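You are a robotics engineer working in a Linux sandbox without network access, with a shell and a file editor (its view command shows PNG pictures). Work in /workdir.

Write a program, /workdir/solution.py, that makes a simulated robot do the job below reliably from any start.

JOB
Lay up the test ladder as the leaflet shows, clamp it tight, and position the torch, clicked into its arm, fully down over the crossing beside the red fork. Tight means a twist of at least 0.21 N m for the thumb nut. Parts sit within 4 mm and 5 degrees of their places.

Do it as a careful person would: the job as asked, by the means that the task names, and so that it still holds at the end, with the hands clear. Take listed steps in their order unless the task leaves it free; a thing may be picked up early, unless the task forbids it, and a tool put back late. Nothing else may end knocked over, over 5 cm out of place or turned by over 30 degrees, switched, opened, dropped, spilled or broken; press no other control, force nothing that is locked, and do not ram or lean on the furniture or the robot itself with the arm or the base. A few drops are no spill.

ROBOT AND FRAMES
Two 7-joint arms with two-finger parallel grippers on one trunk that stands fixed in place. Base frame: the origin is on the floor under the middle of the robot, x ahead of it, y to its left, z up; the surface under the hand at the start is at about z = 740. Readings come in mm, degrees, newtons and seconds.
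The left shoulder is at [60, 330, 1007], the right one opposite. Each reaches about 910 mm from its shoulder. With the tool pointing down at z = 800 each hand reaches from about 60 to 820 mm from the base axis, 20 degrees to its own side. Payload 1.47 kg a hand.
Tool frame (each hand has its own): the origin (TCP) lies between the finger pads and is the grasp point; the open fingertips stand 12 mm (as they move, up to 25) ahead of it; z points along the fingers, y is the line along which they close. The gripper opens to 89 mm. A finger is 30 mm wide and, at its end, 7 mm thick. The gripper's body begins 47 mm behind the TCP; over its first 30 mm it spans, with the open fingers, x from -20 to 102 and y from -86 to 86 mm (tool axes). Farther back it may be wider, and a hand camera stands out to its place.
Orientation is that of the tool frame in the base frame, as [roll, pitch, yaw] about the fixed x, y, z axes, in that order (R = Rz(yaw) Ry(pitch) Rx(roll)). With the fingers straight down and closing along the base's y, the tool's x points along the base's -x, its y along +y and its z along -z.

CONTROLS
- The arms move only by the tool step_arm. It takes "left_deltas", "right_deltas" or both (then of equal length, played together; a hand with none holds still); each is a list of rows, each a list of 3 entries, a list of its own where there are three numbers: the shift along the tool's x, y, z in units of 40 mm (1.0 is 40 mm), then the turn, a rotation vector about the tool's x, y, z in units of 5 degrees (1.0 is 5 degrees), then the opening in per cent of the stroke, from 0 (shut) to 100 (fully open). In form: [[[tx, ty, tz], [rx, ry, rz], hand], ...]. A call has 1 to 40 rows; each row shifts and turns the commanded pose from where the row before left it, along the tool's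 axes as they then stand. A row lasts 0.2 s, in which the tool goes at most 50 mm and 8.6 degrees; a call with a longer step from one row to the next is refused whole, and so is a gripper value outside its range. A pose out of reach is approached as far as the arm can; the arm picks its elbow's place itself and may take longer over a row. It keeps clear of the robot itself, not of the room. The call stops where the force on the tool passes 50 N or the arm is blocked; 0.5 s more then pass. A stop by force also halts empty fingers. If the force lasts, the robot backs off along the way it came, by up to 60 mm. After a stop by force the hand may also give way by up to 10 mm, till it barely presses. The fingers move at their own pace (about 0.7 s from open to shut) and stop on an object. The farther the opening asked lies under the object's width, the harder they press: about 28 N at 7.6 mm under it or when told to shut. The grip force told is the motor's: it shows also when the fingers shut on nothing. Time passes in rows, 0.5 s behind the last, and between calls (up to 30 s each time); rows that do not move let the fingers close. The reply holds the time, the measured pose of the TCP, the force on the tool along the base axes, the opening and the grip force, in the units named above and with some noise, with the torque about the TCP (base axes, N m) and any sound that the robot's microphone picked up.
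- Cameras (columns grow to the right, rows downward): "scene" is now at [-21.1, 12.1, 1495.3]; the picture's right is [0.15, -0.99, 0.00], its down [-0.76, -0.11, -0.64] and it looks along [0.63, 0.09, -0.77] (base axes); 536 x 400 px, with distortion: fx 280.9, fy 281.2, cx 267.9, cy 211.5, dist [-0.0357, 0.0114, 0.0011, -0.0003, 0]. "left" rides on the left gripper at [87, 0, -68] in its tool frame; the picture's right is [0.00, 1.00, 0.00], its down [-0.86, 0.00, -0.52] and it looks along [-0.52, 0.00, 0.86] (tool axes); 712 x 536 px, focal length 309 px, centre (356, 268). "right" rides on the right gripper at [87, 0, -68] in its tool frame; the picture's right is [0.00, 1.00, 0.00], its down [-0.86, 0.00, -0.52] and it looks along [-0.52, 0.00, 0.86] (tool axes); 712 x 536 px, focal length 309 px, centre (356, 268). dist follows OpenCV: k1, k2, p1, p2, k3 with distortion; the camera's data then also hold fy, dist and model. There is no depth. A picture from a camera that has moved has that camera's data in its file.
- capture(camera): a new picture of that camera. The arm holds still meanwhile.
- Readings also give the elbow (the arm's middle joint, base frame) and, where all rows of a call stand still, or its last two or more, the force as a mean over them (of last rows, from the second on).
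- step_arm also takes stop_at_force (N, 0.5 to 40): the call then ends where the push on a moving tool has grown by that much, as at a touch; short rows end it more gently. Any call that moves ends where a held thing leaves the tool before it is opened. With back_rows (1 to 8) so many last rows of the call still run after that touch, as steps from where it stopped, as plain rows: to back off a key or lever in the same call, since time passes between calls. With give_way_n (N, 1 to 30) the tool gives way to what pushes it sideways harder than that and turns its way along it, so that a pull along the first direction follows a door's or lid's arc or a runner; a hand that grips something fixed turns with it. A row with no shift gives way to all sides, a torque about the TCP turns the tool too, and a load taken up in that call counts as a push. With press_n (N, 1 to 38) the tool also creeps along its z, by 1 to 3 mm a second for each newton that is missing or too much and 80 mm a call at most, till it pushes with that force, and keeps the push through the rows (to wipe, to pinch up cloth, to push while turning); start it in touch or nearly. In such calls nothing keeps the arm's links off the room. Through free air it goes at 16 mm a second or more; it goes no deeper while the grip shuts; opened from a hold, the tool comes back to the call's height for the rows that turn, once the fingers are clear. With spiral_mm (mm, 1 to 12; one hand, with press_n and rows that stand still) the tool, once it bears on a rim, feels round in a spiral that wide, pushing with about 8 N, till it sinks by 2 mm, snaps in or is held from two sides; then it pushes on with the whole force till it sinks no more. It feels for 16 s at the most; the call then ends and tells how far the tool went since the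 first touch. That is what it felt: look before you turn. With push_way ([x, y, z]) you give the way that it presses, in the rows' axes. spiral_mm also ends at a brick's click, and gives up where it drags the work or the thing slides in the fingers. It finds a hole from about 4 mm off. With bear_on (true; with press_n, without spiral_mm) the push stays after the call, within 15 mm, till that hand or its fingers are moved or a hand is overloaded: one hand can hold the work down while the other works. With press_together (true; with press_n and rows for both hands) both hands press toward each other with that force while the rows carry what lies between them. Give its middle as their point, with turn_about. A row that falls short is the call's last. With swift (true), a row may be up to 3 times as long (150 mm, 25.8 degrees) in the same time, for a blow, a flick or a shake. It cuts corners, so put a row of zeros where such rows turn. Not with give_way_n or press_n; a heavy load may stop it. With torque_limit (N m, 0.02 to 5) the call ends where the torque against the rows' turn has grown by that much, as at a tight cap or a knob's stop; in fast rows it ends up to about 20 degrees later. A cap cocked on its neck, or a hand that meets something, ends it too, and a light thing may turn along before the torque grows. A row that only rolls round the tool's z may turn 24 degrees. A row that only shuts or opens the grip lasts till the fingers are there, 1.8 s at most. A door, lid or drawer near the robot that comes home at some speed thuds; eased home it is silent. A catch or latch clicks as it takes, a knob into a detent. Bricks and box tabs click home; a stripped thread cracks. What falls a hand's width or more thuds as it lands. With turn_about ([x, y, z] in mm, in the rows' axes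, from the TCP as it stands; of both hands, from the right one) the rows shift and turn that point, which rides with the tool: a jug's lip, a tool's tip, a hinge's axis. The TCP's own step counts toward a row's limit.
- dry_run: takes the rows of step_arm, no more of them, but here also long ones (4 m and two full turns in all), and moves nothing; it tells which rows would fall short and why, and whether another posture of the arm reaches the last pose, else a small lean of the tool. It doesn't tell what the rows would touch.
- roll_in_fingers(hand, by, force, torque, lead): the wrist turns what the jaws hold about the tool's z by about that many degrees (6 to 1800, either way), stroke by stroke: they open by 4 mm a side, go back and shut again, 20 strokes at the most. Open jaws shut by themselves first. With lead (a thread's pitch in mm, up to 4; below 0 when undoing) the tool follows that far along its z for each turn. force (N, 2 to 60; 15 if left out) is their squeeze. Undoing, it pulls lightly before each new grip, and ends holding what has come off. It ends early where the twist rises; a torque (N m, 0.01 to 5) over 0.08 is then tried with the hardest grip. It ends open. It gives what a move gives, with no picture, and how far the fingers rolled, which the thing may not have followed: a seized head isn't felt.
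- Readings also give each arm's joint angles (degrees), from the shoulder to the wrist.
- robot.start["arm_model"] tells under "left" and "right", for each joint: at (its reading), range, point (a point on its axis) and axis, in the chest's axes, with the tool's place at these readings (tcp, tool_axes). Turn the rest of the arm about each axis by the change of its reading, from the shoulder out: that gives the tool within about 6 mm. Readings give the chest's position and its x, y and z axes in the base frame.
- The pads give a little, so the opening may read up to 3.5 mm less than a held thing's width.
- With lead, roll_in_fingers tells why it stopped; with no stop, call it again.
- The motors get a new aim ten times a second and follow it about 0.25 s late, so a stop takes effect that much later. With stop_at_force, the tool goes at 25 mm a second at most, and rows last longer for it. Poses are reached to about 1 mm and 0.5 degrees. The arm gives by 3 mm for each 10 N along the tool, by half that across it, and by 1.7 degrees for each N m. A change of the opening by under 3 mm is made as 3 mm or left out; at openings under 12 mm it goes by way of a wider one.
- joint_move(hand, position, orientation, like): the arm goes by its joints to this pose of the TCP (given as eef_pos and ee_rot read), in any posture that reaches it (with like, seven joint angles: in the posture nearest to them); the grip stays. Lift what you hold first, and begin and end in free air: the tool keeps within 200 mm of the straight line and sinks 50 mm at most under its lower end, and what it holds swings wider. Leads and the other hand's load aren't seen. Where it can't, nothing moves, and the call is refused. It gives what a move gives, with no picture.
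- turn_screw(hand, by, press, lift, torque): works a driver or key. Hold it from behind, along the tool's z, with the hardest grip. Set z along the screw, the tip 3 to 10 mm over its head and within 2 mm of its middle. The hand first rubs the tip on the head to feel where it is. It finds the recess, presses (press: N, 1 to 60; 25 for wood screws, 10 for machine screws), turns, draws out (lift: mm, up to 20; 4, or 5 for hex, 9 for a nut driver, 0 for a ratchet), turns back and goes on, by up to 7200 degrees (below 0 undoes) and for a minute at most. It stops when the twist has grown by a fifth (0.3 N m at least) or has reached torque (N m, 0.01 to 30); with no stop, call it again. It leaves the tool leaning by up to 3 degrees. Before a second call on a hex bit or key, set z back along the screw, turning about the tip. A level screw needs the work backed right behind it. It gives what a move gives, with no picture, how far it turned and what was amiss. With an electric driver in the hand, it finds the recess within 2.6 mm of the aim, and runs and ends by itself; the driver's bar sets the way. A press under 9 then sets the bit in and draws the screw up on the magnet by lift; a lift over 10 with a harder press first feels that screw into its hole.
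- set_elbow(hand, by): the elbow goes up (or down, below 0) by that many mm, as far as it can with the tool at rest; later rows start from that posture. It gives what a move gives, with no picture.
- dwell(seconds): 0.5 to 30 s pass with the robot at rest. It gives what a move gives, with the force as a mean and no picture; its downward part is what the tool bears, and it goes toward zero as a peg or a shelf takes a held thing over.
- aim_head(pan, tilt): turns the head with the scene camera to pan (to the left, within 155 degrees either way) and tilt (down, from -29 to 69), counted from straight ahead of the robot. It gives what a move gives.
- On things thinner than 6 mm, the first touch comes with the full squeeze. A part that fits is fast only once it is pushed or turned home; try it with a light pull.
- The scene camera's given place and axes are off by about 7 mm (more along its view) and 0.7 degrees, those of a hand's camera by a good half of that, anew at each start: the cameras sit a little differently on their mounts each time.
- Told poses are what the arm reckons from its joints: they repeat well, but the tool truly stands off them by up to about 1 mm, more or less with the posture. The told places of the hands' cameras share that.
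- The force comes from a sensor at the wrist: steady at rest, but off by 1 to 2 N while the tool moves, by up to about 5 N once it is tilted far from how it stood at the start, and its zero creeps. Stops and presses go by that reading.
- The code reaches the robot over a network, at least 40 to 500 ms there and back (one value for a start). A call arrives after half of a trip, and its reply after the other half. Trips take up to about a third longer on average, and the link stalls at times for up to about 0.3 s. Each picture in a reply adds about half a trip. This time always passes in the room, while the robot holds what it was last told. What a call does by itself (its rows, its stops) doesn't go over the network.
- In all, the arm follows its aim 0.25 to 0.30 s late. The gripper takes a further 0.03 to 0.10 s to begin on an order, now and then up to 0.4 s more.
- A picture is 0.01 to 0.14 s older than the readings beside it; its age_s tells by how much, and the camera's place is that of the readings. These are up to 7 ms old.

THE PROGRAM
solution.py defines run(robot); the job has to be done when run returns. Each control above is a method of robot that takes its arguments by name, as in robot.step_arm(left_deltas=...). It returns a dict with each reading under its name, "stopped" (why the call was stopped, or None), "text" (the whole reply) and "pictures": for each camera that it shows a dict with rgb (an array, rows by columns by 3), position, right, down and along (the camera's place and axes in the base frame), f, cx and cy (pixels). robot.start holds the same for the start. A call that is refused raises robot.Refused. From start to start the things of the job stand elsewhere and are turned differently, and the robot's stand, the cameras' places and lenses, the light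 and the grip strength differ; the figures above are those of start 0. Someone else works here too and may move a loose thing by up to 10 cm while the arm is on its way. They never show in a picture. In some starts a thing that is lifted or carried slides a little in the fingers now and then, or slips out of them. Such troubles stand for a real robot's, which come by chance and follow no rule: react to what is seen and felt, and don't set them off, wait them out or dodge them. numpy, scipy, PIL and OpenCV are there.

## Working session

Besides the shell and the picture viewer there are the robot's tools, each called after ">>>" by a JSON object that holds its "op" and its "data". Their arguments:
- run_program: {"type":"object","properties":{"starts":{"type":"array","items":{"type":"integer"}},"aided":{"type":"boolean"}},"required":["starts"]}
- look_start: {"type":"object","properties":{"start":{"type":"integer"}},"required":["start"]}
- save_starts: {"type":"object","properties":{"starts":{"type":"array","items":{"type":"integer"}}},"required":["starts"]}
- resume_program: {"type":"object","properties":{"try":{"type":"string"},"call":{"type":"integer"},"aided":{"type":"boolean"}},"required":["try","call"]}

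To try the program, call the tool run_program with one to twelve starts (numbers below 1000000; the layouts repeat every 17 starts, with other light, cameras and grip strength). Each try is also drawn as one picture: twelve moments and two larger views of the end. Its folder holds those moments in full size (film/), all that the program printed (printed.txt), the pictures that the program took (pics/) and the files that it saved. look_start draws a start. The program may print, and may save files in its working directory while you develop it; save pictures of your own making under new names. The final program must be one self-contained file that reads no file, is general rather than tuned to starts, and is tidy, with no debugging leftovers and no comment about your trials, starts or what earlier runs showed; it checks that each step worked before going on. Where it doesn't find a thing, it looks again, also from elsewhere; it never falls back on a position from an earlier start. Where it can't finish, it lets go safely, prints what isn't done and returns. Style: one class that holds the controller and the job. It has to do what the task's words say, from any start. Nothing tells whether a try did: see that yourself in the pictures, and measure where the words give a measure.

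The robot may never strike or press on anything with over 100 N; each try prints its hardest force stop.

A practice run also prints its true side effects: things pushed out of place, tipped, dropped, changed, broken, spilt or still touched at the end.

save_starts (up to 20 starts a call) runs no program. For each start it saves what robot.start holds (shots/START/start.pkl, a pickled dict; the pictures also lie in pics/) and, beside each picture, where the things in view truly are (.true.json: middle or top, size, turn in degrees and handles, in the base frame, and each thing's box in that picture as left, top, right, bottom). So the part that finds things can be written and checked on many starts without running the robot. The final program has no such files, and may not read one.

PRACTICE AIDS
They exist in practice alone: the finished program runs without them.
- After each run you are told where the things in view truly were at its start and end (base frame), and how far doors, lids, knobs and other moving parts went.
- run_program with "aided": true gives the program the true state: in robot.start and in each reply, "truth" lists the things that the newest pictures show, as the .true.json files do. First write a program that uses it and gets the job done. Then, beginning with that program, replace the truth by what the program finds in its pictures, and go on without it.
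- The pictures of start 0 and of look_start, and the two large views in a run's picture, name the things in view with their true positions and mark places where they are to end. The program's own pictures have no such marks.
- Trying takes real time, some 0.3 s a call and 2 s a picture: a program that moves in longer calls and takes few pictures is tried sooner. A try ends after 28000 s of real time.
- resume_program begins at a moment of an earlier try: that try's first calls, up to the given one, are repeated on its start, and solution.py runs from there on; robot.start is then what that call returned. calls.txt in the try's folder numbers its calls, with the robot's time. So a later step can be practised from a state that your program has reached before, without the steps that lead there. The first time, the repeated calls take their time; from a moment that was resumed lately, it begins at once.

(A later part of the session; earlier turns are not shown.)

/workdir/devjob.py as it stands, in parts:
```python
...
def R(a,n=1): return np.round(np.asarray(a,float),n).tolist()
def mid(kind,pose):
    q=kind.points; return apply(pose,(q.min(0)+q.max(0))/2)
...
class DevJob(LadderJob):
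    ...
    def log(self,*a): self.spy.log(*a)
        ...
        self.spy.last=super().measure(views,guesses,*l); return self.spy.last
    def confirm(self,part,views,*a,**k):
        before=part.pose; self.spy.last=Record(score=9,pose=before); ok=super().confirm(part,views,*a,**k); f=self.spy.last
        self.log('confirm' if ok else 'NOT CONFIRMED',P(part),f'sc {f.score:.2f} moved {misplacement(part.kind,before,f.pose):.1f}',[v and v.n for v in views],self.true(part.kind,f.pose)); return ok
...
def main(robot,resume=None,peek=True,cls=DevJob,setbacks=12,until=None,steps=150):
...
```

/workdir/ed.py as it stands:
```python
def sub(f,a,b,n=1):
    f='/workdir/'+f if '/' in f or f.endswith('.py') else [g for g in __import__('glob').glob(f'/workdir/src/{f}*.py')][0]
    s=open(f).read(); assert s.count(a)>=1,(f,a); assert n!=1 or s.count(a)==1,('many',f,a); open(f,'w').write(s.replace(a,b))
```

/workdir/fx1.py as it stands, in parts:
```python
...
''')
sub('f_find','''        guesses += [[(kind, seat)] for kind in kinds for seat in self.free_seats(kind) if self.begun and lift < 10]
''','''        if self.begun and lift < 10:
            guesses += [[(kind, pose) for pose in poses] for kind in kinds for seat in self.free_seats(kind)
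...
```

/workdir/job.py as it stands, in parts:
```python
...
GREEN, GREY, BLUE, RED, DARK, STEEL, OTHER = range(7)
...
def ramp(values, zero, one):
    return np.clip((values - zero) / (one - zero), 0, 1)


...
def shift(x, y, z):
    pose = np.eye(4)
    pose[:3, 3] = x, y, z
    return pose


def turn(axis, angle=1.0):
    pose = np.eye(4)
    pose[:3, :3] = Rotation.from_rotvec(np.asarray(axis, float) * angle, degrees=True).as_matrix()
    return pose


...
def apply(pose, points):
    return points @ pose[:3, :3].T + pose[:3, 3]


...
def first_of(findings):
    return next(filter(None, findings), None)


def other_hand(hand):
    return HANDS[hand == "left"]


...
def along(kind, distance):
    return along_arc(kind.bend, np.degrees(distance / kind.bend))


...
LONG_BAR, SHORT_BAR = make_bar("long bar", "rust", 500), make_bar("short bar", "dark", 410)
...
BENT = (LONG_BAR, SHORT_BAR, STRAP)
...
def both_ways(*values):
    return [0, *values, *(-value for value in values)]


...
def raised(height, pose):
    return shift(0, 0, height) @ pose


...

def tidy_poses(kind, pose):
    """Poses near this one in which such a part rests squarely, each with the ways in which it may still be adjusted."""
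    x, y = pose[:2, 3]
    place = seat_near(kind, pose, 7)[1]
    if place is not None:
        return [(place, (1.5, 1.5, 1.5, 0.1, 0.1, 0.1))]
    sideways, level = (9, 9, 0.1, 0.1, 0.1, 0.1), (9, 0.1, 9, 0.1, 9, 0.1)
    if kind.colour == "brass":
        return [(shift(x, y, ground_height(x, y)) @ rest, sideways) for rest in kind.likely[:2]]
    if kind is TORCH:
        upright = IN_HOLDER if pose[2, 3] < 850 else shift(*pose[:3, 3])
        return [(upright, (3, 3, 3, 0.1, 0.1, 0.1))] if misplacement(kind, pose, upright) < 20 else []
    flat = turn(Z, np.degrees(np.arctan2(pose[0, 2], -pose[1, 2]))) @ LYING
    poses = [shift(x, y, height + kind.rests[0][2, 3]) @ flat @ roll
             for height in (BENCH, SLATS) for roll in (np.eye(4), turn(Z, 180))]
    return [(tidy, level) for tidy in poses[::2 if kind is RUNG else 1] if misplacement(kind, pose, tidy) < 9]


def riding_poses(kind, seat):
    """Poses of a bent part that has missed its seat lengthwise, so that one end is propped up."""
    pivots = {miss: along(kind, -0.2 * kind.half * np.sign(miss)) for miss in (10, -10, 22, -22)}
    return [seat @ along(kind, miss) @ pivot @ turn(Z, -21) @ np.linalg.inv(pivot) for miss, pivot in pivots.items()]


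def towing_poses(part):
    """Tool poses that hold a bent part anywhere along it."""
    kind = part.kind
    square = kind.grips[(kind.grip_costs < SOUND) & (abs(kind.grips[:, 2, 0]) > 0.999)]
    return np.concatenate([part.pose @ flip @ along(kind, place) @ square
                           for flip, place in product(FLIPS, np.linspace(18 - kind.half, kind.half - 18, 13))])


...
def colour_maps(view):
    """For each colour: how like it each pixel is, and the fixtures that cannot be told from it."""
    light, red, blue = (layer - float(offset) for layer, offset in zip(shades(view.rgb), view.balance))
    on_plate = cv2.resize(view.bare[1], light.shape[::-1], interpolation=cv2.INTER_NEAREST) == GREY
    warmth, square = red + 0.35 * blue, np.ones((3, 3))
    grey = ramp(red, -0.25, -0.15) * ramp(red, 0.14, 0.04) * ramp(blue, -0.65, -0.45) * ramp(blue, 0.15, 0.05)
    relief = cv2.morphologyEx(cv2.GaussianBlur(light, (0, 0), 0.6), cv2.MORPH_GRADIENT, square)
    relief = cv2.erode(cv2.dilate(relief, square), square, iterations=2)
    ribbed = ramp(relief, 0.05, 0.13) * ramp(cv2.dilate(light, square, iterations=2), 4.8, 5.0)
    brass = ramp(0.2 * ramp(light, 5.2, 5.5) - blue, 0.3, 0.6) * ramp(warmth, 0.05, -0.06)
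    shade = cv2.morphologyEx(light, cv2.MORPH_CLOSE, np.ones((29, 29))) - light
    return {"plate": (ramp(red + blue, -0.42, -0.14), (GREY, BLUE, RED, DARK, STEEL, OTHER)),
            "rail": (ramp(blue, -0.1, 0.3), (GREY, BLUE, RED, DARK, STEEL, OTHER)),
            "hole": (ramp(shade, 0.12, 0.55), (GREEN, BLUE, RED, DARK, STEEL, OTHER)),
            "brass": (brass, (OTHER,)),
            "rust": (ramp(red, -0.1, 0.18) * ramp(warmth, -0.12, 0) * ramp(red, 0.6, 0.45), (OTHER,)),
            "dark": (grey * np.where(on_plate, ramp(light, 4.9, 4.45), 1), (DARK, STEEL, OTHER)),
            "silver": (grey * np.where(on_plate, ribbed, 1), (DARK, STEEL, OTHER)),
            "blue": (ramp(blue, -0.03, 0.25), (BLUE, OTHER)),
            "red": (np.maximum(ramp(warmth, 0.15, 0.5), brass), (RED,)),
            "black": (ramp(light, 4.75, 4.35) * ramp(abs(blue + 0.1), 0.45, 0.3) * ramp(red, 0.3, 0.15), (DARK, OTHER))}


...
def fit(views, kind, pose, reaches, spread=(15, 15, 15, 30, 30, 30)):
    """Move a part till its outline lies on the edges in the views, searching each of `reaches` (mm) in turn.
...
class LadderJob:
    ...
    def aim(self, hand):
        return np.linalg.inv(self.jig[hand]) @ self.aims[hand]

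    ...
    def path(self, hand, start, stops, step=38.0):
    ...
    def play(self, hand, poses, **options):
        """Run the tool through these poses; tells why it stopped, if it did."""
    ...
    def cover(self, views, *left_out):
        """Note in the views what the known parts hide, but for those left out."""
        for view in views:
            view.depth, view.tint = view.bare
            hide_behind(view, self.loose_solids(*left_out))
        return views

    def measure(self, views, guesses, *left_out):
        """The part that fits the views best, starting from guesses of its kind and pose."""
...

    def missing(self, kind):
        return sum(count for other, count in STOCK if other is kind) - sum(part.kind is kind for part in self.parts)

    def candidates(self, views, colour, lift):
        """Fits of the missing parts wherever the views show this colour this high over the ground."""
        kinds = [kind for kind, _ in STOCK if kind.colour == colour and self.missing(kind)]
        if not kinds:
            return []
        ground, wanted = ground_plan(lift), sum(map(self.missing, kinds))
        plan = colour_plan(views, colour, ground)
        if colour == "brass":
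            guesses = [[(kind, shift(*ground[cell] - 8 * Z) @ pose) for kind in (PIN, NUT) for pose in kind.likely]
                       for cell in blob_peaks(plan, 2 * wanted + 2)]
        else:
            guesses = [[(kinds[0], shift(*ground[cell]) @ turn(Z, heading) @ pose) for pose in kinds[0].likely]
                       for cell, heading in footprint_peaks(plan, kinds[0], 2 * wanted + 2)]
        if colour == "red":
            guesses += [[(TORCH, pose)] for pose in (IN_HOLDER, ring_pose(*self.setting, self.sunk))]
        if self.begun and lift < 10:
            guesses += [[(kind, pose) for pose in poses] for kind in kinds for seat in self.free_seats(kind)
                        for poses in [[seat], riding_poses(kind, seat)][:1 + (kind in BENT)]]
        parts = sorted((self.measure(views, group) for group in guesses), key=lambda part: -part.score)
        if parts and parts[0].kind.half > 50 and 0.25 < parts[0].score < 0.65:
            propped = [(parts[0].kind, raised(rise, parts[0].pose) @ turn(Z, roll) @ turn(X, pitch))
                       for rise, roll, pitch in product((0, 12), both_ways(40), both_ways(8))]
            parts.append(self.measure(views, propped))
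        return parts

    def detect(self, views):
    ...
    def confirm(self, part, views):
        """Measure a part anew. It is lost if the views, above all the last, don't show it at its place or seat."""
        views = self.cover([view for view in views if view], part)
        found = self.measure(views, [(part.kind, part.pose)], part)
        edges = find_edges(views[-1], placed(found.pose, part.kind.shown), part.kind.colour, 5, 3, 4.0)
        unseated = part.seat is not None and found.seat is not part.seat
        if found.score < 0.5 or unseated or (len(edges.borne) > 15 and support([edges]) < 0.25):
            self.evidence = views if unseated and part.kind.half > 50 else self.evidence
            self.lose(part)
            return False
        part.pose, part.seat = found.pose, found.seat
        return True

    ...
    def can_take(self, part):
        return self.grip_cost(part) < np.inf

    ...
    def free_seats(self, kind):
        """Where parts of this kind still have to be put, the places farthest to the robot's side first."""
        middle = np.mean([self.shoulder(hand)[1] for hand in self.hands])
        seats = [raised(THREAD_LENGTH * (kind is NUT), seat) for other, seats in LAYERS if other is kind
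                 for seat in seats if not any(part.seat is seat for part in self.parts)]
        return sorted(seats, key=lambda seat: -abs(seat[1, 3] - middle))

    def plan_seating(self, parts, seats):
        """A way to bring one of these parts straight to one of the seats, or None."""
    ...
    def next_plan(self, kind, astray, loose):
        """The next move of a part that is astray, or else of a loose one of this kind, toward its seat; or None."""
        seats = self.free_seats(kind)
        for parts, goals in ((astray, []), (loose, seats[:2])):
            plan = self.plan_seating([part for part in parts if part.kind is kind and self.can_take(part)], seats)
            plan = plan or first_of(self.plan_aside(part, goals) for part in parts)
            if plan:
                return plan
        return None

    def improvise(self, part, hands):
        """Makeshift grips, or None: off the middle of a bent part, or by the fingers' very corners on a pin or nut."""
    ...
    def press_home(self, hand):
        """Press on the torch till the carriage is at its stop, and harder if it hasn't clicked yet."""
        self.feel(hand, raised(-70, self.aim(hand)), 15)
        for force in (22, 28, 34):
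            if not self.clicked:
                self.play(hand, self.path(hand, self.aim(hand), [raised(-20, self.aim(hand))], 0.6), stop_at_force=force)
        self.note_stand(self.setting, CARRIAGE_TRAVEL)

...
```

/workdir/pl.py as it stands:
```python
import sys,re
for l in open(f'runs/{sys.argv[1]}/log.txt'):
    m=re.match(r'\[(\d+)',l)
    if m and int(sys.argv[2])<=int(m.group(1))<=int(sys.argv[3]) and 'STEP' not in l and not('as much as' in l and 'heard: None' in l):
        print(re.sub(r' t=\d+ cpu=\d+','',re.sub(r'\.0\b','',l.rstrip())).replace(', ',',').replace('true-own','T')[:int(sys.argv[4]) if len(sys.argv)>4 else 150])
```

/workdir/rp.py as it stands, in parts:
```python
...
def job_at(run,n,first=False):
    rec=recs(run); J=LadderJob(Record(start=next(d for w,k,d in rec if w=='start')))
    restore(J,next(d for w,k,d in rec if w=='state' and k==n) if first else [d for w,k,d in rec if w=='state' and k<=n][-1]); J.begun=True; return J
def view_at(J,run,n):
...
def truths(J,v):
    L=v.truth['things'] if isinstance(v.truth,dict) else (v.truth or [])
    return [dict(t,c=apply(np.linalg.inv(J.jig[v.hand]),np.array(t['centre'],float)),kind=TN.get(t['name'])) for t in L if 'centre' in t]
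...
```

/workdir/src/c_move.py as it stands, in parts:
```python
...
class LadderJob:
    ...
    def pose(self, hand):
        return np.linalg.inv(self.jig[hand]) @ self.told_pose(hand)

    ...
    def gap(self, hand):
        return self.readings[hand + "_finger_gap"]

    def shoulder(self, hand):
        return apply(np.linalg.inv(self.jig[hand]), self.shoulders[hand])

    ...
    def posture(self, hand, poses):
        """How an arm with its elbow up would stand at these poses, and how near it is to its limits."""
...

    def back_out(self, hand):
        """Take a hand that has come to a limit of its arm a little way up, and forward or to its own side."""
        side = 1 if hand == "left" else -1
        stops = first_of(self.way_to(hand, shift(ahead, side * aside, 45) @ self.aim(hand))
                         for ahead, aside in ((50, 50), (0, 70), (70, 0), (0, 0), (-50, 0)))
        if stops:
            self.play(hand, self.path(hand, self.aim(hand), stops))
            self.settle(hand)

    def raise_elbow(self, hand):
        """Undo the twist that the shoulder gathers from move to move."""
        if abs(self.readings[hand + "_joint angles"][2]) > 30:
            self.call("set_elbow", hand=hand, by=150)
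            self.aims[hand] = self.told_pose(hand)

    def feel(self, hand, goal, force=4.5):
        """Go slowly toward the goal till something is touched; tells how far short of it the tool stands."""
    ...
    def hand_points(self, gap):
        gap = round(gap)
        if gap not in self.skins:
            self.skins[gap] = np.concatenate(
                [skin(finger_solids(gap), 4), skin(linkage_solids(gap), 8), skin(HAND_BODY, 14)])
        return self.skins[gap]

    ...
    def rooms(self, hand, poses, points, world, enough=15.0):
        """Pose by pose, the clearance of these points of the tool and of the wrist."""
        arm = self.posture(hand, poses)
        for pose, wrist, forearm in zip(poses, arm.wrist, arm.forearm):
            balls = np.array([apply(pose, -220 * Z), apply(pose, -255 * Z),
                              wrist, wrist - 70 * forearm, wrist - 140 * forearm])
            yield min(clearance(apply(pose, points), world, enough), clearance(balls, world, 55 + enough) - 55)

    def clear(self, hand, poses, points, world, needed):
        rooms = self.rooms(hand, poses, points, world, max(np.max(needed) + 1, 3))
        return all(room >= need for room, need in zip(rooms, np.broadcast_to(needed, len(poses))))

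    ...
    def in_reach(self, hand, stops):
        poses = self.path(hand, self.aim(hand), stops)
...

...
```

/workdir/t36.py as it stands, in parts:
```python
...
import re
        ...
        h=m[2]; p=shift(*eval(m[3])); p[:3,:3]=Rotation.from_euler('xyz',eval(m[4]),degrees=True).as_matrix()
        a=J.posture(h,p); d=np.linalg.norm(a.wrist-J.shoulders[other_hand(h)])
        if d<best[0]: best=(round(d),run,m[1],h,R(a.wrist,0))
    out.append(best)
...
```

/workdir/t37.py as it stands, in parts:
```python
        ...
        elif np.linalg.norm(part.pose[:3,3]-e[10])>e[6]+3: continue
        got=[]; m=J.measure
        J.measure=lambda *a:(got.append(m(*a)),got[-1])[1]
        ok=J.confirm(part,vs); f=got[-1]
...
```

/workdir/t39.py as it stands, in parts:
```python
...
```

```bash
cd /workdir; cat > fx4.py <<'E'
from ed import sub
sub('b2','''    shade = cv2.morphologyEx(light''','''    dull = cv2.morphologyEx(grey * ramp(light, 4.9, 4.45), cv2.MORPH_CLOSE, np.ones((7, 7)))
    shade = cv2.morphologyEx(light''') if False else None
import glob
for f in glob.glob('src/b*.py'):
    s=open(f).read()
    if 'shade = cv2.morphologyEx(light' in s:
        s=s.replace('''    shade = cv2.morphologyEx(light''','''    dull = cv2.morphologyEx(grey * ramp(light, 4.9, 4.45), cv2.MORPH_CLOSE, np.ones((7, 7)))
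    shade = cv2.morphologyEx(light''').replace('''(grey * np.where(on_plate, ramp(light, 4.9, 4.45), 1), (DARK''','''(np.where(on_plate, dull, grey), (DARK''')
        open(f,'w').write(s)
sub('f_find','''        if self.begun and lift < 10:
            guesses += [[(kind, pose) for pose in poses] for kind in kinds for seat in self.free_seats(kind)
                        for poses in [[seat], riding_poses(kind, seat)][:1 + (kind in BENT)]]
''','''        guesses += [[(kind, seat)] for kind in kinds for seat in self.free_seats(kind) if self.begun and lift < 10]
''')
s=open('src/a3_grips.py').read()
a=s.index('def riding_poses'); b=s.index('def towing_poses'); r=s[a:b]; s=s[:a]+s[b:]
r=r.replace('Poses of a bent part that has missed its seat lengthwise, so that one end is propped up.','Poses of a bar that has missed its seat lengthwise, so that it rides on an end stop.')
s=s.replace('def tidy_poses',r+'def tidy_poses')
s=s.replace('''        return [(place, (1.5, 1.5, 1.5, 0.1, 0.1, 0.1))]
''','''        riding = riding_poses(kind, place) if kind in (LONG_BAR, SHORT_BAR) else []
        return [(tidy, (1.5, 1.5, 1.5, 0.1, 0.1, 0.1)) for tidy in (place, *riding)]
''')
open('src/a3_grips.py','w').write(s)
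sub('g_','''toward its seat; or None."""
        seats = self.free_seats(kind)
        for parts, goals in ((astray, []), (loose, seats[:2])):
            plan = self.plan_seating([part for part in parts if part.kind is kind and self.can_take(part)], seats)
''','''toward its seat; or None.

        The dark bar is hard to measure on the plate, so from there it goes back to the bench if it can.
        """
        seats = self.free_seats(kind)
        for parts, goals in ((astray, []), (loose, seats[:2])):
            ready = [part for part in parts if part.kind is kind and self.can_take(part)]
            plan = kind is SHORT_BAR and parts is astray and first_of(map(self.plan_aside, parts))
            plan = plan or self.plan_seating(ready, seats)
''')
sub('h_','''                self.play(hand, self.path(hand, self.aim(hand), [raised(-20, self.aim(hand))], 0.6), stop_at_force=force)
''','''                poses = self.path(hand, self.aim(hand), [raised(-20, self.aim(hand))], 0.6)
                self.play(hand, poses, stop_at_force=force)
''')
E
python3 fx4.py; sh build.sh; python3 lint.py; awk 'length>120' job.py; python3 t39.py; (timeout 500 python3 t37.py 0 > /tmp/e0.txt 2>&1 &) ; timeout 500 python3 t37.py 1 > /tmp/e1.txt 2>&1; sleep 10; cat /tmp/e0.txt /tmp/e1.txt
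```

```text
unused method __init__
unused fn run
2158 lines
[]
037_start122 401 0.8 [('long bar[-95.0, 355.0, 764.0]z[0.99, -0.11, 0.04]', np.float64(0.88), [[1.3, -0.7, -0.0]])]
037_start122 407 0.7 [('long bar[-105.0, 356.0, 763.0]z[0.99, -0.09, 0.06]', np.float64(0.87), [[11.4, -1.8, 1.2]])]
037_start122 413 0.8 [('long bar[-119.0, 357.0, 762.0]z[0.99, -0.08, 0.12]', np.float64(0.76), [[26.5, 0.8, -10.6]])]
037_start105 609 4.1 [('short bar[-61.0, -11.0, 767.0]z[-0.02, -1.0, 0.03]', np.float64(0.58), [[-0.2, -4.3, 1.0]])]
037_start105 339 0.8 [('long bar[-90.0, 344.0, 763.0]z[1.0, -0.03, 0.04]', np.float64(0.86), [[0.3, -1.4, -0.4]])]
032_start17 329 strap  was True 0.68 [0.6, 5.2, 9.8] now True 0.68 [-1.1, 5.5, 9.9]
032_start17 329 short bar  was True 0.93 [-1.0, 0.9, 0.4] now True 0.78 [0.0, 1.6, 2.3]
032_start20 249 short bar  was True 0.82 [-2.3, -0.1, -1.5] now True 0.97 [-1.3, -0.1, -0.5]
032_start20 262 short bar  was True 0.96 [0.9, 0.3, -0.5] now True 0.98 [9.7, 1.7, -0.5]
032_start26 274 long bar  was True 0.78 [-1.3, 0.0, 2.0] now True 0.95 [-0.2, -0.6, 0.0]
033_start25 328 rung S was False 0.84 [-0.1, -0.9, -0.8] now True 0.83 [0.9, -1.1, -0.5]
037_start105 501 long bar  was True 0.59 [-1.0, -0.2, -0.9] now True 0.73 [-1.0, -0.4, -0.6]
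037_start105 507 long bar  was True 0.61 [0.6, 0.2, -2.6] now True 0.82 [0.6, 0.2, -2.6]
037_start105 594 short bar  was True 0.91 [-15.5, -3.1, -0.5] now True 0.87 [-0.7, 0.8, -5.9]
037_start105 609 short bar S was True 0.53 [0.8, -15.6, 5.7] now False 0.58 [-0.2, -4.3, 1.0]
032_start24 459 rung  was True 0.79 [-1.7, -0.0, -7.3] now True 0.97 [0.3, 4.8, -0.8]
037_start122 413 long bar  was True 0.74 [25.8, 0.8, -10.4] now True 0.74 [25.8, 0.8, -10.4]
037_start122 463 long bar  was True 0.72 [24.3, 0.5, -9.4] now True 0.72 [24.3, 0.5, -9.5]
037_start122 469 long bar  was True 0.72 [13.3, 2.1, -13.0] now True 0.72 [13.3, 2.1, -13.0]
037_start122 588 long bar  was True 0.62 [20.4, -0.8, -5.6] now True 0.79 [10.8, -1.2, -2.6]
037_start139 237 strap  was True 0.91 [-4.2, -2.0, 0.1] now True 0.91 [-6.7, -1.9, 0.1]
352 events
```

```bash
cd /workdir; cat > t42.py <<'E'
from rp import *
import re,time
for run,n,kind in (('037_start122',413,LONG_BAR),('037_start122',463,LONG_BAR),('037_start122',469,LONG_BAR),('037_start122',588,LONG_BAR),('032_start17',329,STRAP),('037_start105',594,SHORT_BAR)):
    l=[l for l in open(f'runs/{run}/log.txt') if l.startswith(f'[{n} ') and 'confirm '+kind.name in l][0]
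    vn=eval(re.search(r'moved [\d.]+ (\[.*?\])',l)[1])
    J=job_at(run,n); part=next(p for p in J.parts if p.kind is kind); vs=J.cover([view_at(J,run,k) for k in vn if k],part)
    T=lambda f:(round(f.score,2),[R(t['c']-mid(kind,f.pose)) for t in truths(J,vs[-1]) if t['kind'] is kind],R(f.pose[2,:3],2))
    f=J.measure(vs,[(kind,part.pose)],part); print(run,n,T(f))
    t=time.time(); g=J.measure(vs,[(kind,raised(rise,f.pose)@turn(Z,roll)@turn(X,pitch)) for rise,roll,pitch in product((0,12),both_ways(40),both_ways(8))],part); print('   propped',T(g),round(time.time()-t,1))
    t=time.time(); g=J.measure(vs,[(kind,f.pose@along(kind,s)@turn(Z,roll)) for s,roll in product(both_ways(15,30),both_ways(25))],part); print('   along',T(g),round(time.time()-t,1))
    g=f
    for k in range(3): g=J.measure(vs,[(kind,g.pose)],part); print('   again',T(g))
E
python3 t42.py
```

```text
037_start122 413 (np.float64(0.74), [[25.8, 0.8, -10.4]], [-0.16, 0.98, 0.11])
   propped (np.float64(0.87), [[1.9, -0.6, -0.4]], [0.72, 0.7, 0.05]) 0.4
   along (np.float64(0.87), [[2.3, -0.6, -0.5]], [0.71, 0.7, 0.05]) 0.4
   again (np.float64(0.74), [[25.7, 0.8, -10.3]], [-0.14, 0.98, 0.11])
   again (np.float64(0.74), [[26.1, 0.8, -10.5]], [-0.15, 0.98, 0.12])
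   again (np.float64(0.74), [[26.3, 0.8, -10.4]], [-0.14, 0.98, 0.12])
037_start122 463 (np.float64(0.72), [[24.3, 0.5, -9.5]], [-0.15, 0.98, 0.1])
   propped (np.float64(0.88), [[-0.4, -0.7, 0.7]], [0.72, 0.7, 0.03]) 0.4
   along (np.float64(0.87), [[3.0, -0.6, -0.2]], [0.68, 0.73, 0.05]) 0.4
   again (np.float64(0.72), [[25.0, 0.5, -9.5]], [-0.14, 0.98, 0.11])
   again (np.float64(0.73), [[24.0, 0.5, -9.2]], [-0.14, 0.99, 0.1])
   again (np.float64(0.73), [[24.6, 0.5, -9.5]], [-0.14, 0.98, 0.11])
037_start122 469 (np.float64(0.72), [[13.3, 2.1, -13.0]], [-0.16, 0.99, -0.02])
   propped (np.float64(0.84), [[-0.1, -0.6, -0.6]], [0.72, 0.69, 0.03]) 0.4
   along (np.float64(0.84), [[-1.1, -0.6, -0.2]], [0.73, 0.68, 0.03]) 0.4
   again (np.float64(0.71), [[14.2, 1.9, -13.0]], [-0.2, 0.98, -0.02])
   again (np.float64(0.72), [[13.2, 2.1, -13.0]], [-0.16, 0.99, -0.02])
   again (np.float64(0.72), [[14.3, 1.8, -12.9]], [-0.2, 0.98, -0.01])
037_start122 588 (np.float64(0.79), [[10.8, -1.2, -2.6]], [0.66, 0.75, 0.09])
   propped (np.float64(0.82), [[-1.6, -0.7, 0.4]], [0.76, 0.65, 0.03]) 0.4
   along (np.float64(0.82), [[0.9, -0.9, -0.1]], [0.74, 0.67, 0.04]) 0.4
   again (np.float64(0.82), [[-1.5, -0.8, 0.4]], [0.76, 0.65, 0.03])
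   again (np.float64(0.82), [[-1.6, -0.7, 0.5]], [0.76, 0.65, 0.03])
   again (np.float64(0.82), [[-1.6, -0.7, 0.5]], [0.76, 0.65, 0.03])
032_start17 329 (np.float64(0.68), [[-1.1, 5.5, 9.9]], [-0.04, 1.0, -0.04])
   propped (np.float64(0.69), [[-1.1, 5.5, 10.0]], [-0.04, 1.0, -0.04]) 0.5
   along (np.float64(0.69), [[-0.8, 5.5, 10.0]], [-0.04, 1.0, -0.04]) 0.3
   again (np.float64(0.69), [[-1.1, 5.5, 9.9]], [-0.04, 1.0, -0.04])
   again (np.float64(0.68), [[-1.1, 5.5, 9.9]], [-0.04, 1.0, -0.04])
   again (np.float64(0.68), [[-1.1, 5.5, 9.9]], [-0.04, 1.0, -0.04])
037_start105 594 (np.float64(0.87), [[-0.7, 0.8, -5.9]], [-0.14, 0.99, 0.05])
   propped (np.float64(0.88), [[-0.9, 0.6, -5.3]], [-0.12, 0.99, 0.04]) 0.3
   along (np.float64(0.87), [[-1.8, 0.5, -4.7]], [-0.05, 1.0, 0.04]) 0.2
   again (np.float64(0.87), [[-1.8, 0.5, -4.7]], [-0.05, 1.0, 0.04])
   again (np.float64(0.87), [[-1.5, 0.6, -5.1]], [-0.08, 1.0, 0.05])
   again (np.float64(0.87), [[-1.0, 0.6, -5.3]], [-0.1, 0.99, 0.04])
```

```bash
cd /workdir; cat > fx5.py <<'E'
from ed import sub
sub('f_find','''        if parts and parts[0].kind.half > 50 and 0.25 < parts[0].score < 0.65:
            propped = [(parts[0].kind, raised(rise, parts[0].pose) @ turn(Z, roll) @ turn(X, pitch))
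                       for rise, roll, pitch in product((0, 12), both_ways(40), both_ways(8))]
            parts.append(self.measure(views, propped))
        return parts
''','''        return parts + [self.reconsider(views, part) for part in parts[:1]]
''')
sub('f_find','''    def missing(self, kind):''','''    def reconsider(self, views, part, *left_out):
        """A loose long part that fits only fairly may lie rolled over or propped up; returns the better fit."""
        if part.kind.half < 50 or part.seat is not None or not 0.25 < part.score < (0.85 if part.kind in BENT else 0.65):
            return part
        propped = [(part.kind, raised(rise, part.pose) @ turn(Z, roll) @ turn(X, pitch))
                   for rise, roll, pitch in product((0, 12), both_ways(40), both_ways(8))]
        return max(part, self.measure(views, propped, *left_out), key=lambda part: part.score)

    def missing(self, kind):''')
sub('f_find','''        if part.kind.half < 50 or part.seat is not None or not 0.25 < part.score < (0.85 if part.kind in BENT else 0.65):
''','''        good = 0.85 if part.kind in BENT else 0.65
        if part.kind.half < 50 or part.seat is not None or not 0.25 < part.score < good:
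''')
sub('f_track','''found = self.measure(views, [(part.kind, part.pose)], part)''','''found = self.reconsider(views, self.measure(views, [(part.kind, part.pose)], part), part)''')
sub('./devjob.py','''    def confirm(self,part,views''','''    def reconsider(self,*a):
        self.spy.last=super().reconsider(*a); return self.spy.last
    def back_out(self,hand):
        a=self.pose(hand); super().back_out(hand); self.log('BACKED OUT',R(a[:3,3],0),R(self.pose(hand)[:3,3],0))
    def confirm(self,part,views''')
E
python3 fx5.py; sed -i 's/got=\[\]; m=J.measure/got=[]; m=J.reconsider/; s/J.measure=lambda/J.reconsider=lambda/' t37.py; sh build.sh; python3 lint.py; awk 'length>120' job.py; python3 t39.py; (timeout 500 python3 t37.py 0 > /tmp/e0.txt 2>&1 &) ; timeout 500 python3 t37.py 1 > /tmp/e1.txt 2>&1; sleep 10; cat /tmp/e0.txt /tmp/e1.txt; cat > solution.py <<'E'
import sys; sys.path.insert(0,'/workdir')
import devjob
def run(robot): devjob.main(robot, peek=False, resume=('037_start135',681))
E
```

```text
unused method __init__
unused fn run
2163 lines
[]
037_start122 401 1.2 [('long bar[-95.0, 355.0, 764.0]z[0.99, -0.11, 0.04]', np.float64(0.88), [[1.3, -0.7, -0.0]])]
037_start122 407 1.1 [('long bar[-105.0, 356.0, 763.0]z[0.99, -0.09, 0.06]', np.float64(0.87), [[11.4, -1.8, 1.2]])]
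037_start122 413 1.3 [('long bar[-96.0, 355.0, 764.0]z[0.99, -0.11, 0.05]', np.float64(0.87), [[2.4, -0.6, -0.5]])]
037_start105 609 6.5 [('short bar[-61.0, -11.0, 767.0]z[-0.02, -1.0, 0.03]', np.float64(0.58), [[-0.2, -4.3, 1.0]])]
037_start105 339 0.9 [('long bar[-90.0, 344.0, 763.0]z[1.0, -0.03, 0.04]', np.float64(0.86), [[0.3, -1.4, -0.4]])]
032_start17 329 strap  was True 0.68 [0.6, 5.2, 9.8] now True 0.69 [-1.1, 5.5, 10.0]
032_start17 329 short bar  was True 0.93 [-1.0, 0.9, 0.4] now True 0.78 [0.0, 1.6, 2.3]
032_start20 249 short bar  was True 0.82 [-2.3, -0.1, -1.5] now True 0.97 [-1.3, -0.1, -0.5]
032_start20 262 short bar  was True 0.96 [0.9, 0.3, -0.5] now True 0.98 [9.7, 1.7, -0.5]
032_start26 274 long bar  was True 0.78 [-1.3, 0.0, 2.0] now True 0.95 [-0.2, -0.6, 0.0]
033_start25 328 rung S was False 0.84 [-0.1, -0.9, -0.8] now True 0.83 [0.9, -1.1, -0.5]
037_start105 501 long bar  was True 0.59 [-1.0, -0.2, -0.9] now True 0.8 [-0.2, 0.8, -2.3]
037_start105 507 long bar  was True 0.61 [0.6, 0.2, -2.6] now True 0.82 [0.6, 0.2, -2.6]
037_start105 594 short bar  was True 0.91 [-15.5, -3.1, -0.5] now True 0.87 [-0.7, 0.8, -5.9]
037_start105 609 short bar S was True 0.53 [0.8, -15.6, 5.7] now False 0.58 [-0.2, -4.3, 1.0]
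032_start24 459 rung  was True 0.79 [-1.7, -0.0, -7.3] now True 0.97 [0.3, 4.8, -0.8]
037_start122 413 long bar  was True 0.74 [25.8, 0.8, -10.4] now True 0.87 [1.9, -0.6, -0.4]
037_start122 463 long bar  was True 0.72 [24.3, 0.5, -9.4] now True 0.88 [-0.4, -0.7, 0.7]
037_start122 469 long bar  was True 0.72 [13.3, 2.1, -13.0] now True 0.84 [-0.1, -0.6, -0.6]
037_start122 588 long bar  was True 0.62 [20.4, -0.8, -5.6] now True 0.82 [-1.6, -0.7, 0.4]
037_start139 237 strap  was True 0.91 [-4.2, -2.0, 0.1] now True 0.91 [-6.7, -1.9, 0.1]
352 events
```

>>> {"op": "resume_program", "data": {"try": "037_start135", "call": 681, "aided": true}}

```text
start 135: the program ran to its end; ended at 1105 s after 78 calls; force stops 0; side effects: none; picture: runs/038_start135/film.png
truly, at the start (base frame, mm): locating pin middle [648.0, 215.0, 763.0], turned -42.0 degrees; locating pin middle [668.0, 438.0, 763.0], turned 1.0 degrees; locating pin middle [655.0, 318.0, 763.0], turned 60.0 degrees; locating pin middle [298.0, 322.0, 763.0], turned 136.0 degrees; long curved bar middle [451.0, 788.0, 753.0], turned -160.0 degrees; short curved bar middle [440.0, 658.0, 759.0], turned 0.0 degrees; ladder rung middle [245.0, -105.0, 744.0], turned -180.0 degrees; ladder rung middle [322.0, -73.0, 756.0], turned -4.0 degrees; ladder rung middle [359.0, -4.0, 753.0], turned -1.0 degrees; ladder rung middle [408.0, -100.0, 756.0], turned -1.0 degrees; ladder rung middle [439.0, -12.0, 754.0], turned 3.0 degrees; ladder rung middle [472.0, -85.0, 756.0], turned -7.0 degrees; ladder rung middle [582.0, -7.0, 744.0], turned 2.0 degrees; clamp strap middle [440.0, 596.0, 757.0], turned 0.0 degrees; thumb nut middle [465.0, 317.0, 768.0], turned -114.0 degrees; thumb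 nut middle [458.0, -18.0, 754.0], turned 132.0 degrees
truly, at the end (base frame, mm): locating pin middle [386.0, 229.0, 767.0], turned -134.0 degrees; locating pin middle [444.0, 214.0, 767.0], turned 137.0 degrees; locating pin middle [386.0, 431.0, 767.0], turned 43.0 degrees; locating pin middle [445.0, 445.0, 767.0], turned 149.0 degrees; long curved bar middle [459.0, 331.0, 767.0], turned -90.0 degrees; short curved bar middle [371.0, 330.0, 767.0], turned -90.0 degrees; ladder rung middle [410.0, 201.0, 778.0], turned -107.0 degrees; ladder rung middle [428.0, 330.0, 778.0], turned 90.0 degrees; ladder rung middle [409.0, 460.0, 778.0], turned 107.0 degrees; ladder rung middle [421.0, 243.0, 778.0], turned 79.0 degrees; ladder rung middle [420.0, 417.0, 778.0], turned 101.0 degrees; ladder rung middle [426.0, 286.0, 778.0], turned 85.0 degrees; ladder rung middle [427.0, 374.0, 778.0], turned 95.0 degrees; clamp strap middle [413.0, 330.0, 787.0], turned -90.0 degrees; thumb nut middle [398.0, 493.0, 808.0], turned -50.0 degrees; thumb nut middle [398.0, 167.0, 808.0], turned 85.0 degrees
Setback: the right hand fell short of its goal
Setback: the right hand fell short of its goal
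Setback: the right hand fell short of its goal
Setback: the right hand fell short of its goal
Setback: the right hand fell short of its goal
Setback: the right hand fell short of its goal
Setback: the right hand fell short of its goal
Setback: the right hand fell short of its goal
Setback: the right hand fell short of its goal
Setback: the right hand fell short of its goal
Setback: the right hand fell short of its goal
Setback: the right hand fell short of its goal
Setback: the right hand fell short of its goal
Not done: nuts not tight; torch not set
```

```bash
cd /workdir; head -12 runs/038_start135/log.txt | cut -c1-200; head -8 runs/038_start135/trace.txt | cut -c1-330
```

```text
[681 t=1084 cpu=2] STEP
[681 t=1084 cpu=2] TIGHTEN nut[-46.0, 163.0, 808.0]z[0.0, 0.0, 1.0]S
[687 t=1085 cpu=2] BACKED OUT [-77.0, -159.0, 832.0] [-77.0, -159.0, 832.0]
[687 t=1085 cpu=2] SETBACK the right hand fell short of its goal < move park travel travel hover
[687 t=1085 cpu=2] STEP
[687 t=1085 cpu=2] TIGHTEN nut[-46.0, 163.0, 808.0]z[0.0, 0.0, 1.0]S
[693 t=1086 cpu=3] BACKED OUT [-77.0, -159.0, 832.0] [-77.0, -159.0, 832.0]
[693 t=1086 cpu=3] SETBACK the right hand fell short of its goal < move park travel travel hover
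[693 t=1086 cpu=3] STEP
[693 t=1086 cpu=3] TIGHTEN nut[-46.0, 163.0, 808.0]z[0.0, 0.0, 1.0]S
[699 t=1088 cpu=3] BACKED OUT [-77.0, -159.0, 832.0] [-77.0, -159.0, 832.0]
[699 t=1088 cpu=3] SETBACK the right hand fell short of its goal < move park travel travel hover
682 t=1085.0 step_arm {'right_deltas': 26} [368.1, 171.5, 833.5] [-179.9, -62.3, -6.0] [-2.2, 2.7, 0.6] 38.4 [55.7, 37.5, 25.5, 106.8, -87.5, 75.8, 138.4] [162.6, -139.0, 1211.1] [('right hand out of reach, approached as far as the arm can', 'row 1 (row 1: the arm would meet the other arm; short by 26.0 mm and 0.0 degrees)'), ("
683 dry_run {'right_deltas': 5} right hand would fall short: row 1, 2 (row 1: the arm would meet the other arm; short by 38.0 mm and 0.0 degrees; another posture of the arm reaches the last pose)
684 dry_run {'right_deltas': 5} right hand would fall short: row 1, 2 (row 1: the arm would meet the other arm; short by 38.0 mm and 0.0 degrees; another posture of the arm reaches the last pose)
685 dry_run {'right_deltas': 5} right hand would fall short: row 1, 2 (row 1: the arm would meet the other arm; short by 38.0 mm and 0.0 degrees; another posture of the arm reaches the last pose)
686 dry_run {'right_deltas': 2} right hand would fall short: row 1, 2 (row 1: the arm would meet the other arm; short by 23.0 mm and 0.0 degrees; no clear posture reaches the last pose from here; it does with the tool turned by [7.0, -1.0, 13.0] degrees about the base axes)
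687 dry_run {'right_deltas': 2} right hand would fall short: row 1, 2 (row 1: the arm would meet the other arm; short by 34.0 mm and 0.0 degrees; no clear posture reaches the last pose from here; it does with the tool turned by [7.0, -1.0, 13.0] degrees about the base axes)
688 t=1086.5 step_arm {'right_deltas': 26} [368.1, 171.5, 833.5] [-179.9, -62.3, -6.0] [-2.3, 2.7, 0.5] 38.4 [55.7, 37.5, 25.5, 106.8, -87.5, 75.8, 138.4] [162.6, -139.0, 1211.1] [('right hand out of reach, approached as far as the arm can', 'row 1 (row 1: the arm would meet the other arm; short by 26.0 mm and 0.0 degrees)'), ("
689 dry_run {'right_deltas': 5} right hand would fall short: row 1, 2 (row 1: the arm would meet the other arm; short by 38.0 mm and 0.0 degrees; another posture of the arm reaches the last pose)
```

```bash
cd /workdir; cat > fx6.py <<'E'
s=open('src/c_move.py').read()
a=s.index('    def back_out'); b=s.index('    def raise_elbow')
s=s[:a]+'''    def back_out(self, hand):
        """Take a hand that has come to a limit of its arm a little way up, by the easiest way that it can go."""
        start, points, world = self.aim(hand), self.hand_points(self.gap(hand)), self.world()
        goals = np.array([shift(x, y, 35) @ start for x, y in product(both_ways(20, 45), repeat=2)])
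        for goal in goals[np.argsort(self.posture(hand, goals).strain)]:
            if self.clear(hand, self.path(hand, start, [goal], 5.0), points, world, 0) and self.in_reach(hand, [goal]):
                self.feel(hand, goal)
                return

'''+s[b:]
open('src/c_move.py','w').write(s)
E
python3 fx6.py; sh build.sh; awk 'length>120' job.py; cat > t43.py <<'E'
from rp import *
J=job_at('037_start135',681,1); hand='right'
start, points, world = J.aim(hand), J.hand_points(J.gap(hand)), J.world()
a=J.posture(hand,start); print(a.strain,np.linalg.norm(a.wrist-J.shoulder('left')))
goals = np.array([shift(x, y, 35) @ start for x, y in product(both_ways(20, 45), repeat=2)])
for g in goals[np.argsort(J.posture(hand, goals).strain)]:
    print(R((g-start)[:2,3]),round(float(J.posture(hand,g).strain),2),round(min(J.rooms(hand,J.path(hand,start,[g],5.0),points,world)),1),end=' | ')
E
python3 t43.py
```

```text
0.4765879440247881 218.78766307863668
[0.0, -20.0] 0.34 5.0 | [20.0, 0.0] 0.34 4.9 | [45.0, 20.0] 0.34 0.6 | [-20.0, -20.0] 0.35 6.8 | [20.0, -20.0] 0.36 3.6 | [45.0, 0.0] 0.37 2.3 | [0.0, -45.0] 0.38 1.6 | [-20.0, -45.0] 0.39 4.3 | [20.0, -45.0] 0.4 0.6 | [45.0, -20.0] 0.4 1.2 | [-45.0, -45.0] 0.41 6.2 | [0.0, 0.0] 0.43 5.7 | [45.0, -45.0] 0.43 -1.0 | [-45.0, -20.0] 0.44 6.9 | [20.0, 20.0] 0.52 1.7 | [45.0, 45.0] 0.56 -1.0 | [-20.0, 0.0] 0.6 6.2 | [0.0, 20.0] 0.73 4.1 | [-45.0, 0.0] 0.77 6.3 | [20.0, 45.0] 0.87 0.6 | [-20.0, 20.0] 0.91 5.0 | [0.0, 45.0] 1.0 3.1 | [-45.0, 20.0] 1.0 5.6 | [-20.0, 45.0] 1.0 4.1 | [-45.0, 45.0] 1.0 4.9 | 
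```

>>> {"op": "resume_program", "data": {"try": "037_start135", "call": 681, "aided": true}}

```text
start 135: the program ran to its end; ended at 1548 s after 94 calls; force stops 0; side effects: none; picture: runs/039_start135/film.png
truly, at the start (base frame, mm): locating pin middle [648.0, 215.0, 763.0], turned -42.0 degrees; locating pin middle [668.0, 438.0, 763.0], turned 1.0 degrees; locating pin middle [655.0, 318.0, 763.0], turned 60.0 degrees; locating pin middle [298.0, 322.0, 763.0], turned 136.0 degrees; long curved bar middle [451.0, 788.0, 753.0], turned -160.0 degrees; short curved bar middle [440.0, 658.0, 759.0], turned 0.0 degrees; ladder rung middle [245.0, -105.0, 744.0], turned -180.0 degrees; ladder rung middle [322.0, -73.0, 756.0], turned -4.0 degrees; ladder rung middle [359.0, -4.0, 753.0], turned -1.0 degrees; ladder rung middle [408.0, -100.0, 756.0], turned -1.0 degrees; ladder rung middle [439.0, -12.0, 754.0], turned 3.0 degrees; ladder rung middle [472.0, -85.0, 756.0], turned -7.0 degrees; ladder rung middle [582.0, -7.0, 744.0], turned 2.0 degrees; clamp strap middle [440.0, 596.0, 757.0], turned 0.0 degrees; thumb nut middle [465.0, 317.0, 768.0], turned -114.0 degrees; thumb nut middle [458.0, -18.0, 754.0], turned 132.0 degrees
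truly, at the end (base frame, mm): locating pin middle [386.0, 229.0, 767.0], turned -134.0 degrees; locating pin middle [444.0, 214.0, 767.0], turned 137.0 degrees; locating pin middle [386.0, 431.0, 767.0], turned 43.0 degrees; locating pin middle [445.0, 445.0, 767.0], turned 149.0 degrees; long curved bar middle [459.0, 331.0, 767.0], turned -90.0 degrees; short curved bar middle [371.0, 330.0, 767.0], turned -90.0 degrees; ladder rung middle [410.0, 201.0, 778.0], turned -107.0 degrees; ladder rung middle [428.0, 330.0, 778.0], turned 90.0 degrees; ladder rung middle [409.0, 460.0, 778.0], turned 107.0 degrees; ladder rung middle [421.0, 243.0, 778.0], turned 79.0 degrees; ladder rung middle [420.0, 417.0, 778.0], turned 101.0 degrees; ladder rung middle [426.0, 286.0, 778.0], turned 85.0 degrees; ladder rung middle [427.0, 374.0, 778.0], turned 95.0 degrees; clamp strap middle [413.0, 330.0, 787.0], turned -90.0 degrees; thumb nut middle [398.0, 493.0, 800.0], turned -75.0 degrees; thumb nut middle [398.0, 167.0, 800.0], turned 60.0 degrees
truly, parts that move: jig mast turns from 0 (shut) to 110 (open) degrees: 0.9 at the start, 0.9 to 0.9 on the way, 0.9 at the end
Setback: the right hand fell short of its goal
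Setback: the right hand fell short of its goal
The job is done.
```

```bash
cd /workdir; python3 pl.py 039_start135 680 800 170 | head -40; sed -i 's/d=np.linalg.norm(a.wrist-J.shoulders\[other_hand(h)\])/d=np.linalg.norm(apply(p,-247*Z)-J.shoulders[other_hand(h)])/; s/^for m in meets.*//' t36.py; python3 t36.py
```

```text
[681] TIGHTEN nut[-46,163,808]z[0,0,1]S
[686] felt short 58.8 at [-76,-159,834] F [-2.3,2.5,0.3]
[686] BACKED OUT [-77,-159,832] [-76,-159,834]
[686] SETBACK the right hand fell short of its goal < move park travel travel hover
[686] TIGHTEN nut[-46,163,808]z[0,0,1]S
[692] BACKED OUT [-76,-159,833] [-56,-179,868]
[692] SETBACK the right hand fell short of its goal < move park travel travel hover
[692] TIGHTEN nut[-46,163,808]z[0,0,1]S
[701]    roll_in_fingers stopped: the twist at the wrist rose to the torque asked for heard: None
[707] confirm nut[-47,162,801]z[0,-0,1]S sc 0.88 moved 1 [704,707] T [1,0.8,-1] tilt 0 yaw -75
[707] TIGHTEN nut[-46,-163,808]z[-0,0,1]S
[716]    roll_in_fingers stopped: the twist at the wrist rose to the torque asked for heard: None
[722] confirm nut[-47,-163,802]z[0,-0,1]S sc 0.70 moved 0.8 [719,722] T [-0.1,-0.8,-3.6] tilt 0 yaw 60
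[731] ring True [1.2,4.9] 0 [-48.7,-295.6]
[731] DRAG from [1.2,4.9] [89.2,62.2] 1
[739] steered [18.3,-97.9,909] -> [19.9,-95.6,909.1] goal [19.6,-95.4] aim [20.9,-92.6,909.5] [-2.5,-3.8,0]
[741] dragged [89.3,61.9]
[747] ring True [89.3,61.5] 0.2 [19.9,-96]
[747] PLAN torch[141,-150,837]z[0,0,1]->[20,-96,903] l C0 [t0 g44 c0] [t0 g44 c0 d0]
[753] confirm torch[141,-150,837]z[0,0,1] sc 0.98 moved 0.7 [750,753]
[758] took torch[141,-150,837]z[0,0,1]->[20,-96,903] l C0 [t0 g44 c0] [t0 g44 c0 d0] gap 28.8
[763] felt short 30.1 at [20,-97,918] F [-1.1,0.6,-0.8]
[764]    step_arm stopped: stopped in row 20 (left hand): the force on the tool changed by as much as was asked; the commanded pose now lies on the row's line,as far alon
[768] steered [20.9,-97.6,916.6] -> [19.8,-96.5,916.5] goal [19.5,-96.6] aim [21.5,-94.9,916.6] [-1.7,-3,0.3]
[774] confirm torch[19,-96,861]z[0,0,1] sc 0.97 moved 0.9 [771,774]
[775] END ['torch[19,-96,861]z[0,0,1]']
(116, '032_start24', '172', 'right', [178.0, 223.0, 1024.0])
(148, '034_start31', '248', 'left', [217.0, -238.0, 995.0])
(157, '028_start16', '17', 'right', [181.0, 229.0, 1101.0])
(157, '032_start21', '19', 'right', [192.0, 201.0, 1075.0])
(170, '037_start113', '544', 'right', [222.0, 201.0, 1009.0])
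(171, '028_start11', '672', 'right', [222.0, 194.0, 1011.0])
(171, '037_start116', '484', 'left', [234.0, -196.0, 1022.0])
(172, '024_start0', '232', 'left', [209.0, -227.0, 979.0])
(173, '028_start14', '566', 'left', [235.0, -196.0, 1024.0])
(174, '037_start135', '689', 'right', [171.0, 140.0, 998.0])
(192, '028_start6', '172', 'left', [194.0, -206.0, 959.0])
(193, '033_start23', '651', 'left', [275.0, -202.0, 997.0])
(194, '037_start125', '166', 'left', [214.0, -185.0, 995.0])
(195, '024_start4', '206', 'right', [93.0, 98.0, 993.0])
30
{'left': array([  59.9,  330. , 1006.9]), 'right': array([  59.9, -330. , 1006.9])}
```

```bash
cd /workdir; python3 - <<'E'
s=open('t36.py').read()
s=s.replace("d=np.linalg.norm(apply(p,-247*Z)-J.shoulders[other_hand(h)])","d=min(np.linalg.norm(q-(60,np.clip(q[1],-330,330),1007)) for q in (apply(p,-247*Z),a.wrist))").replace("R(a.wrist,0))","R(a.wrist,0),R(apply(p,-247*Z),0),'meet' in l)").replace('[:14]','[:22]')
open('t36.py','w').write(s)
E
python3 t36.py; grep -l "step_arm.*would meet" runs/0[23]*/trace.txt
```

```text
(35, '024_start4', '203', 'right', [91.0, 98.0, 991.0], [58.0, 145.0, 942.0], False)
(36, '032_start21', '206', 'right', [94.0, 97.0, 994.0], [60.0, 145.0, 945.0], False)
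(42, '033_start41', '41', 'left', [71.0, 31.0, 1088.0], [60.0, -34.0, 1049.0], False)
(44, '024_start7', '41', 'left', [70.0, 30.0, 1090.0], [60.0, -34.0, 1051.0], False)
(44, '033_start30', '41', 'left', [72.0, 31.0, 1090.0], [61.0, -33.0, 1051.0], False)
(45, '024_start5', '42', 'left', [73.0, 33.0, 1090.0], [62.0, -32.0, 1052.0], False)
(45, '028_start13', '42', 'left', [73.0, 31.0, 1090.0], [62.0, -34.0, 1052.0], False)
(45, '032_start22', '45', 'left', [71.0, 31.0, 1090.0], [61.0, -34.0, 1052.0], False)
(45, '037_start115', '42', 'left', [71.0, 32.0, 1091.0], [61.0, -33.0, 1052.0], False)
(80, '032_start24', '43', 'left', [117.0, 33.0, 1101.0], [114.0, -34.0, 1065.0], False)
(83, '033_start50', '550', 'right', [142.0, 82.0, 992.0], [109.0, 120.0, 935.0], False)
(108, '037_start135', '674', 'right', [171.0, 140.0, 998.0], [151.0, 194.0, 948.0], True)
(109, '033_start18', '109', 'left', [130.0, 19.0, 1091.0], [146.0, -56.0, 1091.0], False)
(110, '028_start1', '120', 'left', [131.0, 17.0, 1092.0], [147.0, -58.0, 1092.0], False)
(128, '032_start33', '557', 'left', [187.0, 42.0, 1022.0], [184.0, -4.0, 962.0], False)
(143, '028_start6', '172', 'left', [194.0, -206.0, 959.0], [206.0, -258.0, 905.0], False)
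(144, '033_start25', '38', 'left', [153.0, 81.0, 1117.0], [154.0, 5.0, 1118.0], False)
(145, '037_start125', '387', 'left', [190.0, -58.0, 1078.0], [187.0, -133.0, 1078.0], False)
(147, '034_start31', '248', 'left', [217.0, -238.0, 995.0], [202.0, -309.0, 973.0], False)
(149, '033_start23', '357', 'left', [193.0, -62.0, 1079.0], [191.0, -138.0, 1078.0], False)
(152, '024_start0', '232', 'left', [209.0, -227.0, 979.0], [213.0, -291.0, 939.0], False)
(153, '028_start16', '17', 'right', [181.0, 229.0, 1101.0], [183.0, 305.0, 1102.0], False)
30
{'left': array([  59.9,  330. , 1006.9]), 'right': array([  59.9, -330. , 1006.9])}
runs/037_start135/trace.txt
runs/038_start135/trace.txt
runs/039_start135/trace.txt
```

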